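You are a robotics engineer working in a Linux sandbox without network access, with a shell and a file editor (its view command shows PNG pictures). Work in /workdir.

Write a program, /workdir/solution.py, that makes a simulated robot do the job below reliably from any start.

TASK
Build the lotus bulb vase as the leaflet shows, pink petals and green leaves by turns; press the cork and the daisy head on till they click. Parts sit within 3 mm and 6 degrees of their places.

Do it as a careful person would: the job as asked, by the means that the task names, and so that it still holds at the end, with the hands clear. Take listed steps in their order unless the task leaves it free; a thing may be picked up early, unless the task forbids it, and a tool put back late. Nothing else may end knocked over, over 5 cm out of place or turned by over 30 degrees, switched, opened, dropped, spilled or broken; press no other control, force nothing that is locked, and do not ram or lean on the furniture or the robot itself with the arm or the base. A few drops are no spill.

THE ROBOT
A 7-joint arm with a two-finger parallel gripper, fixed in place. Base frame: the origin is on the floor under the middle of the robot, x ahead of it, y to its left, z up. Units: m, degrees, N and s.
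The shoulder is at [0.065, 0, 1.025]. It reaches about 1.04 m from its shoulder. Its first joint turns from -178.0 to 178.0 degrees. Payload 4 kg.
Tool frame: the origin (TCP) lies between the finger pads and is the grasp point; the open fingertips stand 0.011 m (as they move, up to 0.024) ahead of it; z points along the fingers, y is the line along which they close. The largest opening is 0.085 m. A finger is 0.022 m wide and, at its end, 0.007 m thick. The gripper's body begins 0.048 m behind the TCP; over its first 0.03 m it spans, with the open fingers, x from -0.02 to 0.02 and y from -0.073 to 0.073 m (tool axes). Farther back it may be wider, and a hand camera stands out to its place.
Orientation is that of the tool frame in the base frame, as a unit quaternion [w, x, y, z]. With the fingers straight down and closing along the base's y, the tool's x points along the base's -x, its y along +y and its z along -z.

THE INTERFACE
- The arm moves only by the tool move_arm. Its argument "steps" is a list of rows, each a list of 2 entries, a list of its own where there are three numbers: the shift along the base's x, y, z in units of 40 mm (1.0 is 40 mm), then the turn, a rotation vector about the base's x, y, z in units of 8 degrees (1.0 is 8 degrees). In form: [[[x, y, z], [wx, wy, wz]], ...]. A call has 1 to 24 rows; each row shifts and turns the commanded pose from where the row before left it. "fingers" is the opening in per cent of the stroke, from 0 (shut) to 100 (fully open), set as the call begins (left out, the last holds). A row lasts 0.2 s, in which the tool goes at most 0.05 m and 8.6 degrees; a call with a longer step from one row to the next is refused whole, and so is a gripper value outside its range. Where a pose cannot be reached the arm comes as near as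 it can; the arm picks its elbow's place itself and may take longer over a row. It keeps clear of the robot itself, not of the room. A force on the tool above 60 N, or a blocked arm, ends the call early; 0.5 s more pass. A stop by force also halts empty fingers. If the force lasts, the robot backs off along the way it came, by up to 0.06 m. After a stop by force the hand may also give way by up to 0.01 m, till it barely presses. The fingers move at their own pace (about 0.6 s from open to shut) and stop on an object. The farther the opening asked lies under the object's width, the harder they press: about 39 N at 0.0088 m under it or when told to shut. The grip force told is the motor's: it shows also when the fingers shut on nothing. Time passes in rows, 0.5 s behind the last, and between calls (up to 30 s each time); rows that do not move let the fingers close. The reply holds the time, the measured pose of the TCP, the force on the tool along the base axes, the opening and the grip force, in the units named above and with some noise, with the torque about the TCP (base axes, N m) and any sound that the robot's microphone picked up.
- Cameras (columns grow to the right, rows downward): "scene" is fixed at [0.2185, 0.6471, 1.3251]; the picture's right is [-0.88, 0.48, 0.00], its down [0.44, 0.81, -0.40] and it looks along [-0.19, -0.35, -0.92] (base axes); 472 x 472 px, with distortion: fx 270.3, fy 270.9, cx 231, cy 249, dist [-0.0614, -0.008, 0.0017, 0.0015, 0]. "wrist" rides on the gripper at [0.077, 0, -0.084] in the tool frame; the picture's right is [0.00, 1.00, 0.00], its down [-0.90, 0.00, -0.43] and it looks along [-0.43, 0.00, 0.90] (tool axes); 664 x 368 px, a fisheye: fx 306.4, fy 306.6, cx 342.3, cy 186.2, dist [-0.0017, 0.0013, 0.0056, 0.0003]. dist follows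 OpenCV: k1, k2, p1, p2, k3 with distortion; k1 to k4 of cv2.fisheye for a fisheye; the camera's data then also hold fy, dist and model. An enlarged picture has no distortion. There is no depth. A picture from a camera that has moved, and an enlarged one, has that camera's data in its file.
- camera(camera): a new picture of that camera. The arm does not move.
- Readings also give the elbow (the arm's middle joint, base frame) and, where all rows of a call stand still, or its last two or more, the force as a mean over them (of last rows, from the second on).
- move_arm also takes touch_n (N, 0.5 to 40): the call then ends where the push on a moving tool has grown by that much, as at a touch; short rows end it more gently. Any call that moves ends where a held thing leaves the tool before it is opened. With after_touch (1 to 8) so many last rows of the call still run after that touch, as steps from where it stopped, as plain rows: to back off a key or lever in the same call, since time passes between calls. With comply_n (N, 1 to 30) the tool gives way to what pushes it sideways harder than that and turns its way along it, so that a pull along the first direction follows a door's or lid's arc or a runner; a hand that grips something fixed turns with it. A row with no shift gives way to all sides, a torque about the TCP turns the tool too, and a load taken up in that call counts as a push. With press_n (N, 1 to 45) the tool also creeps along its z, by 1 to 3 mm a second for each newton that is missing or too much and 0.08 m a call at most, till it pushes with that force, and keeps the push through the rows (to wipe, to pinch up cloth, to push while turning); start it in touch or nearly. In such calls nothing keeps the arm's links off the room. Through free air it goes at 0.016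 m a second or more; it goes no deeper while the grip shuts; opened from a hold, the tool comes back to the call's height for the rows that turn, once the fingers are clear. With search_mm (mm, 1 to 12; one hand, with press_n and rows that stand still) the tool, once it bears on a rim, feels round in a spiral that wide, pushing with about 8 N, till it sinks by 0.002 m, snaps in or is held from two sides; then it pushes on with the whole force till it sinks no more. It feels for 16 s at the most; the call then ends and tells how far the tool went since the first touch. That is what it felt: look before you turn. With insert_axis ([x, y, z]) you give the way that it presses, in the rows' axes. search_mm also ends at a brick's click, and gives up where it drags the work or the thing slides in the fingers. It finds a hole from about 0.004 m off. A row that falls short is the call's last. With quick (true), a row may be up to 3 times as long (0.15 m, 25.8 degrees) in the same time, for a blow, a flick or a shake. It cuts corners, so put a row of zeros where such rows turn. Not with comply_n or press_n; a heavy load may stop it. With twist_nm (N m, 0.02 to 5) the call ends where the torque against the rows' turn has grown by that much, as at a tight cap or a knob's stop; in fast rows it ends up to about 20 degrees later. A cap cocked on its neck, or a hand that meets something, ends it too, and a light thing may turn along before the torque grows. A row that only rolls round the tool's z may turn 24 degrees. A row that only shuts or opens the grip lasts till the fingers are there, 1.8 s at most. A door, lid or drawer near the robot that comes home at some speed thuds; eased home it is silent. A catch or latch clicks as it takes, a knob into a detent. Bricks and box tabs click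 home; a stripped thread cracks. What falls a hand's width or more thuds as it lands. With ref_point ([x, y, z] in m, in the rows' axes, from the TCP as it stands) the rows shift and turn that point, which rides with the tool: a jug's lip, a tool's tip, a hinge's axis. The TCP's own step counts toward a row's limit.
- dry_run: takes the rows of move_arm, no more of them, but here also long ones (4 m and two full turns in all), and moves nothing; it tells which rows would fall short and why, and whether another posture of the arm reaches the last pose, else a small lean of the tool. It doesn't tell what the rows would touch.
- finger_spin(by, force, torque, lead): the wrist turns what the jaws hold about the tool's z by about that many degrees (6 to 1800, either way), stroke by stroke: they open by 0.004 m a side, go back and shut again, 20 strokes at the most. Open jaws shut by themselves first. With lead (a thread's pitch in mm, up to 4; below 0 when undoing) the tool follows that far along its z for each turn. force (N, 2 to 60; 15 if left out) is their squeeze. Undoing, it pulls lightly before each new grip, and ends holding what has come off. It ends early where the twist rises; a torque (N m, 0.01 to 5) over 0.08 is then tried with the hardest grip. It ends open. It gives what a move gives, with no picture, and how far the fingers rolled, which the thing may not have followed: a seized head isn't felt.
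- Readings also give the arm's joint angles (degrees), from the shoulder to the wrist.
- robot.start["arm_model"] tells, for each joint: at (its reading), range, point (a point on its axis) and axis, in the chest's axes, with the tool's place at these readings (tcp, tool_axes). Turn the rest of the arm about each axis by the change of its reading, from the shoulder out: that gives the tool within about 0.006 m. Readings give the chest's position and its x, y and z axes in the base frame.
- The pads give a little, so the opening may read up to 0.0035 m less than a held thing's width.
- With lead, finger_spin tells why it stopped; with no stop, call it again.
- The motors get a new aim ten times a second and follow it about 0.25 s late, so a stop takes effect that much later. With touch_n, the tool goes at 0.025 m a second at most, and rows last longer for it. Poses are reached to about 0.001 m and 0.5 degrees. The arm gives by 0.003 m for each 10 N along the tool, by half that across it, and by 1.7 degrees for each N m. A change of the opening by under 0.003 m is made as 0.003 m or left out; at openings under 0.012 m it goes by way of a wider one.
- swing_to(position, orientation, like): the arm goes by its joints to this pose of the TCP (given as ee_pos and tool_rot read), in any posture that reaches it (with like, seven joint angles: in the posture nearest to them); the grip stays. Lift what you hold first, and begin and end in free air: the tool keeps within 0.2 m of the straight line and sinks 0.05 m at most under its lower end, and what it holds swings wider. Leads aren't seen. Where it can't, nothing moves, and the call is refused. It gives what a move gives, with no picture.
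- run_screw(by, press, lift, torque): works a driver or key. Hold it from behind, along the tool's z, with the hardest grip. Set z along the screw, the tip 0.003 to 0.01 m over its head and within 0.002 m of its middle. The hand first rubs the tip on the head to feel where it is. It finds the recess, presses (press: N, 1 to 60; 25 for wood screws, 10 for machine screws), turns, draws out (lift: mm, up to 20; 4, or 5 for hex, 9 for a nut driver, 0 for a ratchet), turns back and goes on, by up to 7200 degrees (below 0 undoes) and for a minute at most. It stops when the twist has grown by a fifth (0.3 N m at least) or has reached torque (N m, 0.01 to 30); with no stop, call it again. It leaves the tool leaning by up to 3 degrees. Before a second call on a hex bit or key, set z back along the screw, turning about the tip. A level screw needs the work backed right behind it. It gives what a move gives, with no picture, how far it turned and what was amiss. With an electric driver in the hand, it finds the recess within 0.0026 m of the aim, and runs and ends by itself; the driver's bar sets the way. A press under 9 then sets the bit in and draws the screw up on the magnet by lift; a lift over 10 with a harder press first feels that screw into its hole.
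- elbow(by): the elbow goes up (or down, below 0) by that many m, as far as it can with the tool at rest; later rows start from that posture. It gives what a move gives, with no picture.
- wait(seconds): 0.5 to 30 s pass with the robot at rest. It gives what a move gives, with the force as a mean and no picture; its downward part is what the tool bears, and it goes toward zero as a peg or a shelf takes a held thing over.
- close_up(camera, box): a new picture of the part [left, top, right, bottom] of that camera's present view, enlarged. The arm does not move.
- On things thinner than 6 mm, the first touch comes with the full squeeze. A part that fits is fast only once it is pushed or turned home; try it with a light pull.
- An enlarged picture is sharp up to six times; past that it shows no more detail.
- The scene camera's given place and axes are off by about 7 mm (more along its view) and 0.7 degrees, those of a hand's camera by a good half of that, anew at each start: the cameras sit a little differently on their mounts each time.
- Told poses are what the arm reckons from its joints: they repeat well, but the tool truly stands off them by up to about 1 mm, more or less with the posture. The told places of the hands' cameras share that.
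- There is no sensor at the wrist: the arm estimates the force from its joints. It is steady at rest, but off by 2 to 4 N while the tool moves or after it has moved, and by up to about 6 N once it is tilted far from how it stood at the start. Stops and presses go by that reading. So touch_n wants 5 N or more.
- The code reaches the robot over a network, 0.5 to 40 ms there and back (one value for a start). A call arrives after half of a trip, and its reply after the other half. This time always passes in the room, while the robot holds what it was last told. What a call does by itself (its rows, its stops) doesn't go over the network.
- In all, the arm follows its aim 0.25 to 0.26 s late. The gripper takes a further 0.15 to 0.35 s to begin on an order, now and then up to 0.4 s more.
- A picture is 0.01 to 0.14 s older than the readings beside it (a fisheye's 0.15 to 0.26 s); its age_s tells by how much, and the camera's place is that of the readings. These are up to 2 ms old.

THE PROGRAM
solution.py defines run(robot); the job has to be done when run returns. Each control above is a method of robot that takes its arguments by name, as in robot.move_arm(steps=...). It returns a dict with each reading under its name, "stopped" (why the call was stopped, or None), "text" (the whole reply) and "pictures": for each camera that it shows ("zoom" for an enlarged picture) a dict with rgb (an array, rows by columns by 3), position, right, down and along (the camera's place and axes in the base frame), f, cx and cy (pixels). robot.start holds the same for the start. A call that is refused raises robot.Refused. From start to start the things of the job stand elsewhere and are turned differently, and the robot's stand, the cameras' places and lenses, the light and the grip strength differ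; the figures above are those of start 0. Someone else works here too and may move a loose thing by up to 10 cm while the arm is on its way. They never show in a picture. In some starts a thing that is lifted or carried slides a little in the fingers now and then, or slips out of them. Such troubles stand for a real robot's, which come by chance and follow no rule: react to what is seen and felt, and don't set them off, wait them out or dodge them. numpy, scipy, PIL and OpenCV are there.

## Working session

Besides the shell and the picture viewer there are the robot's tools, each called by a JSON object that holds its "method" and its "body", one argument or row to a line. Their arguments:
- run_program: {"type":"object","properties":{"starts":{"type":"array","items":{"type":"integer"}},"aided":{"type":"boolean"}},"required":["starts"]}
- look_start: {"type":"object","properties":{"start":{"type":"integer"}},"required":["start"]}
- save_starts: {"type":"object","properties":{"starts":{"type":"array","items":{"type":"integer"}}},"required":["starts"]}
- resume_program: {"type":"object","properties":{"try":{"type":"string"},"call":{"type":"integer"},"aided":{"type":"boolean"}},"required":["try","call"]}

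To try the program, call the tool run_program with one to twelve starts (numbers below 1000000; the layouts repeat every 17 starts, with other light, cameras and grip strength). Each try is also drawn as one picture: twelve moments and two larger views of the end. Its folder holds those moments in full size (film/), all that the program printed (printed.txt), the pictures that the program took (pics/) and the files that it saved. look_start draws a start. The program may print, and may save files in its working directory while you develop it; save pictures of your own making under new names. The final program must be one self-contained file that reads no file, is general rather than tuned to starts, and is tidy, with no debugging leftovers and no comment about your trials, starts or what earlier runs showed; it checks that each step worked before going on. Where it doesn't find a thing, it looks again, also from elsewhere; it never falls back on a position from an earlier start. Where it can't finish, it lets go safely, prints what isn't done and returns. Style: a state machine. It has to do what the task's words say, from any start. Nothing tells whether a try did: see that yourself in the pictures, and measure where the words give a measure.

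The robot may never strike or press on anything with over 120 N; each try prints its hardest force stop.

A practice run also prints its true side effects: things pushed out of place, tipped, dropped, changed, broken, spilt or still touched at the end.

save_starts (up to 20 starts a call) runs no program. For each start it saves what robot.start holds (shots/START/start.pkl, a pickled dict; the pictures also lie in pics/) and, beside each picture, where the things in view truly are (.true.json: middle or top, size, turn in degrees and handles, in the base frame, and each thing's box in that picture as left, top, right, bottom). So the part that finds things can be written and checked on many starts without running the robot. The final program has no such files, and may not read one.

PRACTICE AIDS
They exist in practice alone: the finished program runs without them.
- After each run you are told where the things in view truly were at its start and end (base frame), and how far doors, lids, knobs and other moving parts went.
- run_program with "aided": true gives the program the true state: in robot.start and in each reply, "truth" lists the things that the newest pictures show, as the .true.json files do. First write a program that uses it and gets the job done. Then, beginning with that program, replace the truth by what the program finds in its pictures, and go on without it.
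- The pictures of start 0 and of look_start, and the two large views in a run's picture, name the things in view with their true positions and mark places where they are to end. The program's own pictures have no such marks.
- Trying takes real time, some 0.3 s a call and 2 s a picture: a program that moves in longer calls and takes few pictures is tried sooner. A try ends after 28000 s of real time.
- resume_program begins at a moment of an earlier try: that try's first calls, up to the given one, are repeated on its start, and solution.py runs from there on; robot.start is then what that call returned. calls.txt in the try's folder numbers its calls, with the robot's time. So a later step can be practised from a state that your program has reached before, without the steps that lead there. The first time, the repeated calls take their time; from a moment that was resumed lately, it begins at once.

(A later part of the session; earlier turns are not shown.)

View /workdir/tmp/m.png

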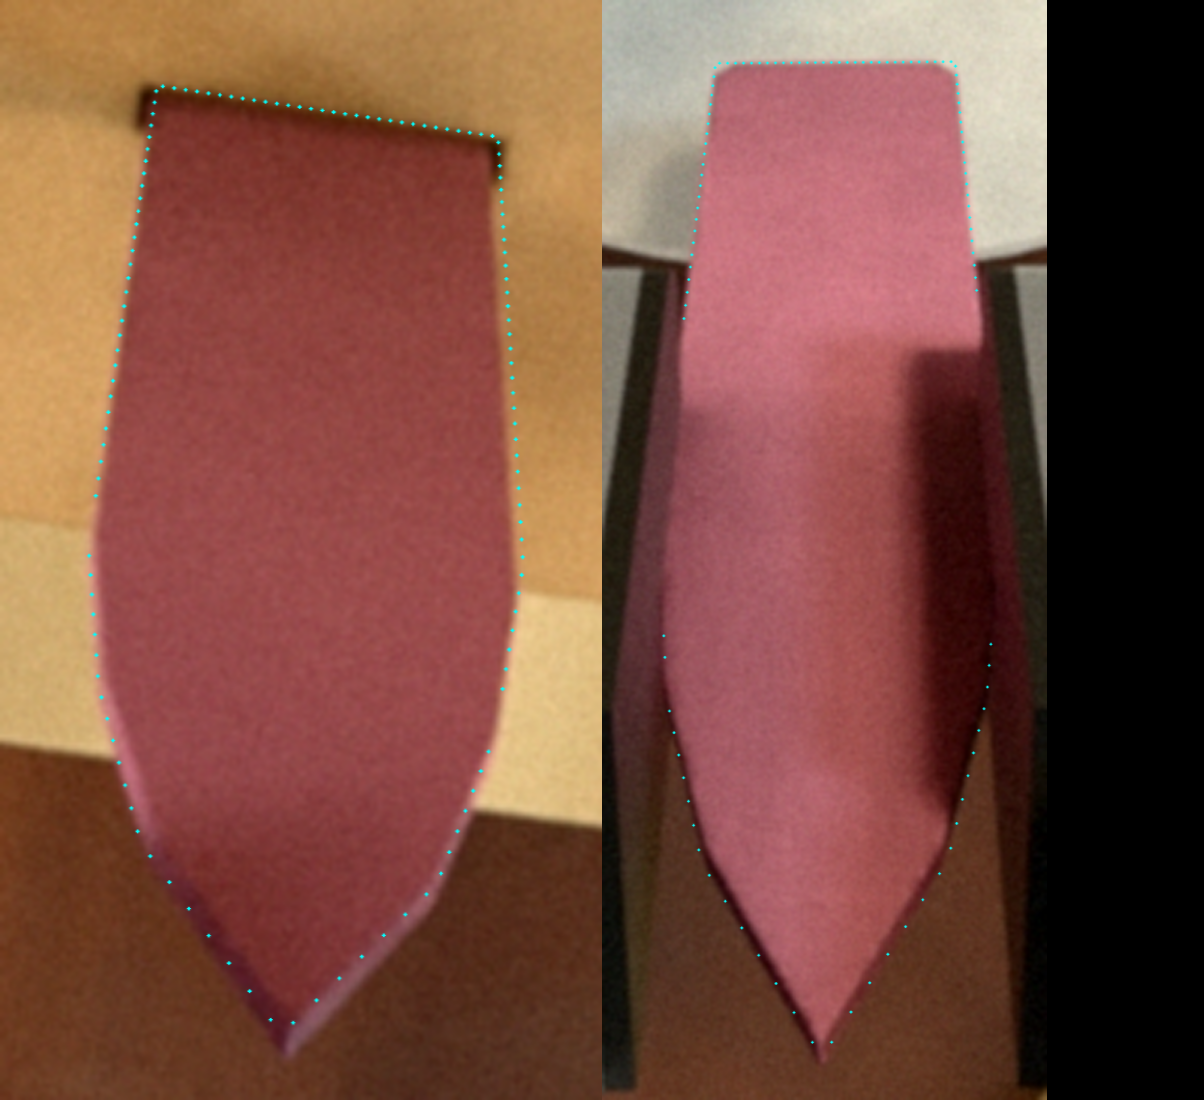

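```bash
cd /workdir && cat build.sh && wc -l src/*.py dev/*.py && ls runs | tail -20
```

```text
#!/bin/bash
# build.sh [dev files...]  -> solution.py
cd /workdir; cat src/*.py "$@" > solution.py; python3 -m py_compile solution.py
  148 src/10_geometry.py
  163 src/20_arm.py
  205 src/30_camera.py
  321 src/40_shapes.py
  112 src/50_scene.py
  195 src/55_finder.py
  150 src/60_planner.py
  135 src/65_lookout.py
  252 src/70_job.py
   22 dev/hooks.py
   81 dev/log.py
   36 dev/off.py
   25 dev/parts_off.py
   25 dev/reach.py
   32 dev/survey_test.py
   15 dev/t_press.py
 1917 total
016_start19
016_start20
016_start23
016_start24
016_start25
016_start27
016_start28
016_start30
016_start31
016_start33
017_start5
018_start5
019_start5
020_start5
021_start5
022_start5
023_start5
024_start11
024_start4
024_start9
```

```bash
cd /workdir && cat src/10_geometry.py src/20_arm.py src/30_camera.py
```

```text
"""Builds the lotus bulb vase: ring, bulb, ring, cork, petals, leaves, stem, daisy head.

Every part is found in the hand camera's pictures by fitting its known outline, is looked at again
in the fingers, and is checked in its place before the next one is fetched.  Lengths are in metres
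and angles in degrees; a pose is a 4 x 4 matrix.
"""
from collections import namedtuple
from functools import lru_cache
from itertools import product
from operator import itemgetter

import cv2
import numpy as np
from scipy import ndimage
from scipy.optimize import least_squares
from scipy.spatial.transform import Rotation

MM = 0.001
UP = np.array([0.0, 0.0, 1.0])
first = itemgetter(0)


class Setback(Exception):
    """A step did not work; the state machine looks again and retries."""


# ---------------------------------------------------------------------------------- geometry

def unit(v):
    v = np.asarray(v, float)
    return v / np.maximum(np.linalg.norm(v, axis=-1, keepdims=True), 1e-12)


def length(v):
    return np.linalg.norm(v, axis=-1)


def wrap(degrees):
    return (degrees + 180.0) % 360.0 - 180.0


def heading(degrees):
    a = np.radians(degrees)
    return np.stack([np.cos(a), np.sin(a), 0 * a], -1)


def azimuth(v):
    return np.degrees(np.arctan2(v[..., 1], v[..., 0]))


def between(a, b):
    return np.degrees(np.arccos(np.clip((unit(a) * unit(b)).sum(-1), -1, 1)))


def tipped(towards, degrees):
    """The upward direction, tipped by some degrees towards an azimuth."""
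    a = np.radians(degrees)
    return np.cos(a) * UP + np.sin(a) * heading(towards)


def spin(vector):
    return Rotation.from_rotvec(vector).as_matrix()


def turn(axis, degrees):
    return spin(unit(axis) * np.radians(degrees))


def turn_of(matrix):
    return Rotation.from_matrix(matrix).as_rotvec()


def swing(a, b):
    """The shortest turn that brings direction a onto direction b."""
    axis = np.cross(a, b)
    if length(axis) < 1e-9:
        axis = np.cross(a, [0.6, 0.8, 0.1])
    return turn(axis, between(a, b))


def frame(rotation=np.eye(3), origin=(0.0, 0.0, 0.0)):
    pose = np.eye(4)
    pose[:3, :3], pose[:3, 3] = rotation, origin
    return pose


def inverse(pose):
    return frame(pose[:3, :3].T, -pose[:3, :3].T @ pose[:3, 3])


def place(pose, points):
    return np.asarray(points) @ pose[:3, :3].T + pose[:3, 3]


def place_balls(pose, balls):
    return np.c_[place(pose, balls[:, :3]), balls[:, 3]]


def shifted(pose, by):
    return frame(pose[:3, :3], pose[:3, 3] + by)


def along(pose, by):
    return shifted(pose, by * axis_of(pose))


def yawed(degrees, at=(0.0, 0.0, 0.0)):
    return frame(turn(UP, degrees), at)


def level(pose):
    return frame(origin=origin(pose))


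def resting(yaw, tilt, twist):
    return turn(UP, yaw) @ turn([0, 1, 0], tilt) @ turn(UP, twist)


def origin(pose):
    return pose[..., :3, 3]


def axis_of(pose):
    return pose[..., :3, 2]


def tilt_of(pose):
    return between(axis_of(pose), UP)


def gap(a, b):
    """Distance and angle between two poses."""
    return length(origin(a) - origin(b)), np.degrees(length(turn_of(a[:3, :3].T @ b[:3, :3])))


def hand_turn(yaw, back=UP):
    """The hand with its camera side towards `yaw`, then leaned until its back end points along `back`."""
    side = heading(yaw)
    return swing(UP, back) @ np.stack([side, np.cross(side, UP), -UP], 1)


def hand_yaw(pose):
    return azimuth(swing(-axis_of(pose), UP) @ pose[:3, 0])


def hand_at(rotation, point, ahead, aside=0.0):
    """The hand's pose that has `point` this far ahead of the TCP and towards the camera side."""
    return frame(rotation, point - ahead * rotation[:, 2] - aside * rotation[:, 0])


# --------------------------------------------------------------------------------------- arm

STROKE = 0.085
STILL = [[0.0, 0.0, 0.0], [0.0, 0.0, 0.0]]


def fingertip(opening):
    """How far the fingertips stand ahead of the TCP."""
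    return np.sqrt(0.057 ** 2 - (opening / 2 - 0.0047) ** 2) - 0.0327


@lru_cache(None)
def hand_boxes(opening):
    """The hand as boxes in the tool frame: their middles and half sizes.  The first two are the pads."""
    h, tip = opening / 2 / MM, fingertip(opening) / MM
    elbow_y, elbow_z = 0.5 * (h + 32 + 66), 0.5 * (tip - 42 - 62)
    pairs = [(11, h, h + 7, tip - 37.5, tip),
             (8.5, h + 7, h + 13, tip - 40, tip - 5),
             (14, h, h + 22, tip - 58, tip - 36),
             (14, h + 20, h + 33, tip - 58, tip - 42),
             (17, h + 20, max(elbow_y, h + 30), elbow_z - 12, tip - 52),
             (19, 10, 68, -92, elbow_z - 8),
             (18, 0.5 * h, h + 20, -62, tip - 55)]
    spans = [s for x, y0, y1, z0, z1 in pairs for s in ((-x, x, y0, y1, z0, z1), (-x, x, -y1, -y0, z0, z1))]
    spans += [(-16, 16, -42, 42, -105, -48), (-37.5, 37.5, -24, 24, -150, -104), (-24, 24, -37.5, 37.5, -150, -104),
              (-54, -30, -18, 18, -121, -85), (62, 99, -15, 15, -117, -84), (35, 65, -8, 8, -128, -104),
              (30, 80, -47, 47, -168, -140), (-42, 42, -42, 42, -355, -150)]
    spans = np.array(spans).reshape(-1, 3, 2) * MM
    return spans.mean(2), np.abs(np.diff(spans, axis=2)[..., 0]) / 2


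@lru_cache(None)
def hand_dots(opening):
    """Points along the edges of the hand's boxes."""
    dots = []
    for middle, half in zip(*hand_boxes(opening)):
        counts = 2 + (half / (4 * MM if middle[2] > -0.04 else 10 * MM)).astype(int)
        grid = np.array(list(product(*[np.linspace(-1, 1, count) for count in counts])))
        dots.append(middle + half * grid[(np.abs(grid) == 1).sum(1) >= 2])
    return np.concatenate(dots)


def box_gaps(balls, opening):
    """The gap between each ball (last axis: x, y, z in the tool frame, and radius) and each box of the hand."""
    middles, halves = hand_boxes(opening)
    beyond = np.abs(balls[..., None, :3] - middles) - halves
    return length(np.maximum(beyond, 0)) + np.minimum(beyond.max(-1), 0) - balls[..., 3:]


class Arm:
    """Sends rows, and keeps the latest readings and the pose that the motors aim at."""

    def __init__(self, robot):
        self.robot = robot
        model = robot.start["arm_model"]
        joints = np.array(model["point"])
        self.shoulder = np.array(robot.start["chest position"]) + [joints[0, 0], joints[0, 1], joints[1, 2]]
        self.links = length(joints[3] - joints[1]), length(joints[5] - joints[3]), length(model["tcp"] - joints[5])
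        self.clicked = False
        self.take(robot.start)
        self.aim = self.pose

    def take(self, reply):
        w, x, y, z = reply["tool_rot"]
        self.pose = frame(Rotation.from_quat([x, y, z, w]).as_matrix(), reply["ee_pos"])
        self.opening = round(reply["grip_width"], 4)
        self.force = np.array(reply["ft_force"])
        self.joints = np.array(reply["joint angles"])
        self.elbow = np.array(reply["elbow"])
        self.stopped = reply["stopped"]
        self.clicked |= any(word in str(reply.get("heard")) for word in ("snap", "click"))

    def send(self, rows, **options):
        self.take(self.robot.move_arm(steps=rows, **options))

    def follow(self, poses, step=0.035, **options):
        """Goes through the poses in straight lines; False if the arm was stopped on the way."""
        rows, last = [], self.aim
        for pose in poses:
            shift = origin(pose) - origin(last)
            rotation = np.degrees(turn_of(pose[:3, :3] @ last[:3, :3].T))
            count = int(max(length(shift) / step, length(rotation) / 7.0)) + 1
            rows += [[(shift / count / 0.04).tolist(), (rotation / count / 8.0).tolist()]] * count
            last = pose
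        for start in range(0, len(rows), 24):
            self.send(rows[start:start + 24], **options)
            if self.stopped:
                self.aim = self.pose
                return False
        distance, angle = gap(last, self.pose)
        if distance > 3 * MM or angle > 1.5:
            self.aim = self.pose
        else:
            miss = turn_of(self.pose[:3, :3] @ last[:3, :3].T)
            self.aim = frame(spin(0.4 * miss) @ last[:3, :3], origin(last) + 0.4 * (origin(self.pose) - origin(last)))
        return True

    def settle(self, pose, tolerance, point=(0.0, 0.0, 0.0), axis=np.zeros(3), tries=8):
        """Nudges the sticking joints until a point of the hand is where `pose` puts it, above all across `axis`."""
        for _ in range(tries):
            miss = place(self.pose, point) - place(pose, point)
            if length(miss - 0.7 * axis * (miss @ axis)) < tolerance and gap(self.pose, pose)[1] < 0.7:
                return
            if not self.follow([pose]):
                return

    def grip(self, opening):
        self.send([STILL] * 3, fingers=float(np.clip(100 * opening / STROKE, 0, 100)))

    def feel_in(self, axis, width):
        """Presses lightly along an axis, feeling round for a hole, until the hand sinks no more."""
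        self.send([STILL] * 2, press_n=9, insert_axis=axis.tolist(), search_mm=width)
        self.aim = self.pose

    def push(self, axis, force, travel):
        """Pushes until a click, this force or this travel, then eases off; the hand is kept on its line as the arm gives."""
        start, unloaded = self.pose, self.force

        def creep(by):
            miss = origin(start) - origin(self.pose)
            shift = 0.85 * (miss - axis * (miss @ axis)) + by * axis
            rotation = 0.6 * turn_of(start[:3, :3] @ self.pose[:3, :3].T)
            self.send([[(shift / 0.04).tolist(), (np.degrees(rotation) / 8.0).tolist()], STILL, STILL])
            self.aim = self.pose if self.stopped else frame(spin(rotation) @ self.aim[:3, :3], origin(self.aim) + shift)
            return (unloaded - self.force) @ axis

        for _ in range(45):
            if creep(2 * MM) > force or self.clicked or self.stopped or (origin(self.pose) - origin(start)) @ axis > travel:
                break
        for _ in range(40):
            if creep(-2.5 * MM) < 2 or (origin(self.pose) - origin(start)) @ axis < 0:
                break

    def rest(self):
        self.take(self.robot.wait(seconds=0.5))

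    def raise_elbow(self):
        """Brings the elbow back up to the posture that `posture` reckons with."""
        if length(self.posture(self.pose)[0] - self.elbow) > 0.06:
            self.take(self.robot.elbow(by=0.3))
            self.aim = self.pose

    def posture(self, poses):
        """For hand poses, with the elbow up: its place, its bend, and the wrist's twist, flex and roll."""
        upper, fore, hand = self.links
        z, side = axis_of(poses), poses[..., :3, 0]
        wrist = origin(poses) - hand * z
        offset = wrist - self.shoulder
        outward = unit(offset * [1, 1, 0])
        bend = np.arccos(np.clip((length(offset) ** 2 - upper ** 2 - fore ** 2) / (2 * upper * fore), -1, 1))
        raised = np.radians(between(offset, UP)) - np.arctan2(fore * np.sin(bend), upper + fore * np.cos(bend))
        elbow = self.shoulder + upper * (np.sin(raised)[..., None] * outward + np.cos(raised)[..., None] * UP)
        forearm = unit(wrist - elbow)
        hinge = unit(np.cross(forearm, z))
        roll = np.degrees(np.arctan2((side * hinge).sum(-1), (side * np.cross(z, hinge)).sum(-1)))
        return elbow, np.degrees(bend), between(hinge, np.cross(UP, outward)), between(forearm, z), roll

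    def ease(self, poses):
        """Degrees that the joints have to spare at these poses; below zero a pose is out of reach."""
        _, bend, twist, flex, roll = self.posture(poses)
        return np.min([bend - 18, 138 - bend, 115 - twist, flex - 14, 110 - flex, 170 - np.abs(roll)], 0)


# ------------------------------------------------------------------------------------ camera

NOMINAL_MOUNT = frame(np.stack([[0, 1, 0], unit([-0.9026, 0, -0.4305]), unit([-0.4305, 0, 0.9026])], 1),
                      [0.0767, 0.0, -0.0846])


class Camera:
    """The hand camera.  Its place on the hand is refined by `calibrate`."""

    def __init__(self, arm):
        self.arm = arm
        self.mount = NOMINAL_MOUNT
        self.lens = arm.robot.start["pictures"]["wrist"]

    def pixels(self, points):
        """Fisheye pixels of points given in the camera's axes."""
        radius = np.maximum(length(points[..., :2]), 1e-9)
        angle = np.arctan2(radius, points[..., 2])
        bent = angle * np.polyval(list(self.lens["dist"][::-1]) + [1], angle ** 2)
        return self.lens["f"] * points[..., :2] * (bent / radius)[..., None] + [self.lens["cx"], self.lens["cy"]]

    def wide(self):
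        return Shot(self, self.arm.robot.camera(camera="wrist")["pictures"]["wrist"])

    def zoom(self, point, radius):
        """An enlarged picture of what lies within `radius` of a point."""
        seen = place(inverse(self.arm.pose @ self.mount), point)
        height, width = self.lens["rgb"].shape[:2]
        half = int(np.clip(self.lens["f"] * np.arctan(radius / length(seen)), 45, height // 2))
        u, v = np.clip(self.pixels(seen), half, [width - half, height - half]).astype(int).tolist()
        reply = self.arm.robot.close_up(camera="wrist", box=[u - half, v - half, u + half, v + half])
        return Shot(self, reply["pictures"]["zoom"])

    def calibrate(self, shots, sightings):
        """Finds the mount with which all sightings of one level thing agree; returns the thing's pose."""
        seen = [inverse(shot.pose) @ pose for shot, pose in zip(shots, sightings)]

        def unpack(x):
            return NOMINAL_MOUNT @ frame(spin(x[3:6]), x[:3]), frame(spin(x[9] * UP), x[6:9])

        def misfit(x):
            mount, thing = unpack(x)
            misses = [inverse(thing) @ shot.hand @ mount @ pose for shot, pose in zip(shots, seen)]
            return np.concatenate([np.r_[origin(m), 0.08 * turn_of(m[:3, :3])] for m in misses] + [0.02 * x[:3]]) / MM

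        guess = np.r_[np.zeros(6), origin(sightings[0]), np.radians(azimuth(sightings[0][:3, 0]))]
        result = least_squares(misfit, guess, loss="soft_l1", f_scale=0.4, x_scale=MM)
        if np.std(result.fun) > 0.6:
            raise Setback("the views of the disc disagree")
        self.mount, thing = unpack(result.x)
        return thing


class Shot:
    """One picture, with the hand's pose and opening at the time."""

    def __init__(self, camera, picture):
        self.camera = camera
        self.rgb = np.asarray(picture["rgb"])
        self.image = cv2.GaussianBlur(self.rgb.astype(np.float32), (0, 0), 0.9)
        self.size = np.array(self.rgb.shape[1::-1])
        self.fisheye = picture.get("model") == "fisheye"
        self.focal, self.centre = picture["f"], np.array([picture["cx"], picture["cy"]])
        told = np.stack([picture["right"], picture["down"], picture["along"]], 1)
        self.hand = frame(spin(turn_of(told @ NOMINAL_MOUNT[:3, :3].T)), origin(camera.arm.pose))
        self.opening, self.mask = camera.arm.opening, None

    @property
    def pose(self):
        return self.hand @ self.camera.mount

    @property
    def eye(self):
        return origin(self.pose)

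    def project(self, points):
        seen = place(inverse(self.pose), points)
        if self.fisheye:
            return self.camera.pixels(seen)
        return self.focal * seen[..., :2] / np.maximum(seen[..., 2:], 1e-4) + self.centre

    def ray(self, pixels):
        flat = (np.asarray(pixels, float) - self.centre) / self.focal
        if self.fisheye:
            angle = np.maximum(length(flat), 1e-9)[..., None]
            flat = flat * np.tan(np.minimum(angle, 1.5)) / angle
        return unit(np.concatenate([flat, np.ones_like(flat[..., :1])], -1) @ self.pose[:3, :3].T)

    def at_height(self, pixels, height):
        ray = self.ray(pixels)
        return self.eye + ray * (height - self.eye[2]) / np.minimum(ray[..., 2:], -1e-3)

    def scale(self, point):
        """Pixels per metre at a point."""
        return self.focal / length(point - self.eye)

    def sample(self, pixels, image=None):
        image = self.image if image is None else image
        flat = pixels.reshape(-1, 2).astype(np.float32)
        grid = np.pad(flat, ((0, -len(flat) % 512), (0, 0))).reshape(-1, 512, 2)
        values = cv2.remap(image, grid, None, cv2.INTER_LINEAR, borderMode=cv2.BORDER_REPLICATE)
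        return values.reshape((-1,) + image.shape[2:])[:len(flat)].reshape(pixels.shape[:-1] + image.shape[2:])

    def sees(self, points, margin=0.7 * MM):
        """Which points are inside the picture and not behind the fingers."""
        pixels = self.project(points)
        middles, halves = hand_boxes(self.opening)
        near = middles[:, 2] > -0.08
        eye = origin(self.camera.mount)
        ray = (place(inverse(self.hand), points) - eye)[:, None] + 1e-12
        low = (middles[near] - halves[near] - margin - eye) / ray
        high = (middles[near] + halves[near] + margin - eye) / ray
        enter, leave = np.minimum(low, high).max(2), np.maximum(low, high).min(2)
        hidden = ((enter < leave) & (enter < 1) & (leave > 0)).any(1)
        return ~hidden & (pixels > 4).all(1) & (pixels < self.size - 5).all(1)

    def unhidden(self):
        """A picture that is 1 where the view passes the fingers, and 0 on them and at the rim."""
        if self.mask is None:
            pixels = np.moveaxis(np.mgrid[2:self.size[1]:6, 2:self.size[0]:6][::-1], 0, -1)
            seen = self.sees(self.eye + self.ray(pixels.reshape(-1, 2)), 2 * MM).reshape(pixels.shape[:2])
            self.mask = cv2.resize(seen.astype(np.float32), tuple(self.size.tolist()), interpolation=cv2.INTER_NEAREST)
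            self.mask[-3:], self.mask[:, -3:] = 0, 0
        return self.mask

    def edges(self, points, outwards, reach, tint=None):
        """The strongest edge near each point, searched across the outline: pixel, normal and strength."""
        pixels = self.project(points)
        normal = unit(outwards)
        offsets = np.arange(-reach - 1, reach + 1.01, 0.5)
        line = pixels[:, None] + offsets[:, None] * normal[:, None]
        beside = 1.5 * normal[:, None, ::-1] * [1, -1]
        colours = (self.sample(line - beside) + self.sample(line) + self.sample(line + beside)) / 3
        if tint is None:
            slope = length(colours[:, 2:] - colours[:, :-2])
        else:
            likeness = 100 * tint(colours)
            slope = np.maximum(likeness[:, :-2] - likeness[:, 2:], 0)
        offsets = offsets[1:-1]
        peaks = (slope[:, 1:-1] >= slope[:, :-2]) & (slope[:, 1:-1] >= slope[:, 2:])
        merit = np.sqrt(slope[:, 1:-1]) * peaks * np.exp(-0.5 * (offsets[1:-1] / reach) ** 2)
        best, rows = np.argmax(merit, 1) + 1, np.arange(len(points))
        before, top, after = slope[rows, best - 1], slope[rows, best], slope[rows, best + 1]
        offset = offsets[best] + 0.5 * np.clip(0.5 * (before - after) / np.minimum(before - 2 * top + after, -1e-6), -1, 1)
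        return pixels + offset[:, None] * normal, normal, top * (merit.max(1) > 0)

    def outline(self, shape, pose, screen=None):
        """The shape's visible edge points in its own frame, and the picture directions across them."""
        points, tangents, outwards = shape.outline(place(inverse(pose), self.eye))
        seen = self.sees(place(pose, points))
        if screen is not None:
            seen &= ~screen(place(pose, points), self.eye)
        points, tangents, outwards = points[seen], tangents[seen], outwards[seen]
        pixels = self.project(place(pose, points))
        across = unit(self.project(place(pose, points + 1e-4 * tangents)) - pixels)[:, ::-1] * [1, -1]
        side = ((self.project(place(pose, points + 1e-4 * outwards)) - pixels) * across).sum(1)
        return points, across * np.where(side < 0, -1, 1)[:, None]


def fit(shape, guess, shots, slack, about=None, screen=None, reaches=(2.0, 1.0, 0.5, 0.3)):
    """Moves a shape until its outline lies on the pictures' edges.

    `slack` is how far the guess may be off: mm along, then degrees round, the axes of the frame `about`.
    `screen(points, eye)` tells which points other things hide.  `reaches` are the search widths in mm.
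    Returns the pose and the share of the outline that was found.
    """
    about = guess if about is None else about
    held = inverse(about) @ guess
    stiffness = 1 / np.r_[np.multiply(slack[:3], MM), np.radians(slack[3:]), 0.05 * MM] ** 2
    change, support = np.zeros(7), 0.0

    def moved(by):
        return about @ frame(spin(by[3:6]), by[:3]) @ held

    for reach in reaches:
        found, total, pose = [], 0, moved(change)
        for shot in shots:
            points, across = shot.outline(shape, pose, screen)
            total += len(points)
            if len(points):
                scale = shot.scale(origin(pose)) * MM
                pixels, normal, strength = shot.edges(place(pose, points), across, max(reach * scale, 2.5),
                                                      shape.tint if reach > 0.6 else None)
                keep = strength > 3.0
                found.append((shot, points[keep], pixels[keep], normal[keep], max(scale, 4.0)))
        if sum(len(f[1]) for f in found) < 12:
            return guess, 0.0

        def misses(by):
            """In mm across the outline; the last entry of `by` lets all edges lie a little outside it."""
            return by[6] / MM + np.concatenate([((shot.project(place(moved(by), points)) - pixels) * normal).sum(1) / scale
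                                                for shot, points, pixels, normal, scale in found])

        miss = misses(change)
        slopes = np.stack([(misses(change + nudge) - miss) / 1e-5 for nudge in 1e-5 * np.eye(7)], 1)
        step = np.zeros(7)
        for spread in reach * np.array([0.8, 0.5, 0.3, 0.2, 0.2]):
            weight = 0.1 / spread ** 2 / (1 + ((miss + slopes @ step) / spread) ** 2) ** 2
            step = -np.linalg.solve(slopes.T @ (slopes * weight[:, None]) + np.diag(stiffness),
                                    slopes.T @ (weight * miss) + stiffness * change)
        change = change + step
        support = np.sum(np.abs(miss + slopes @ step) < 0.2) / total
    return moved(change), support
```

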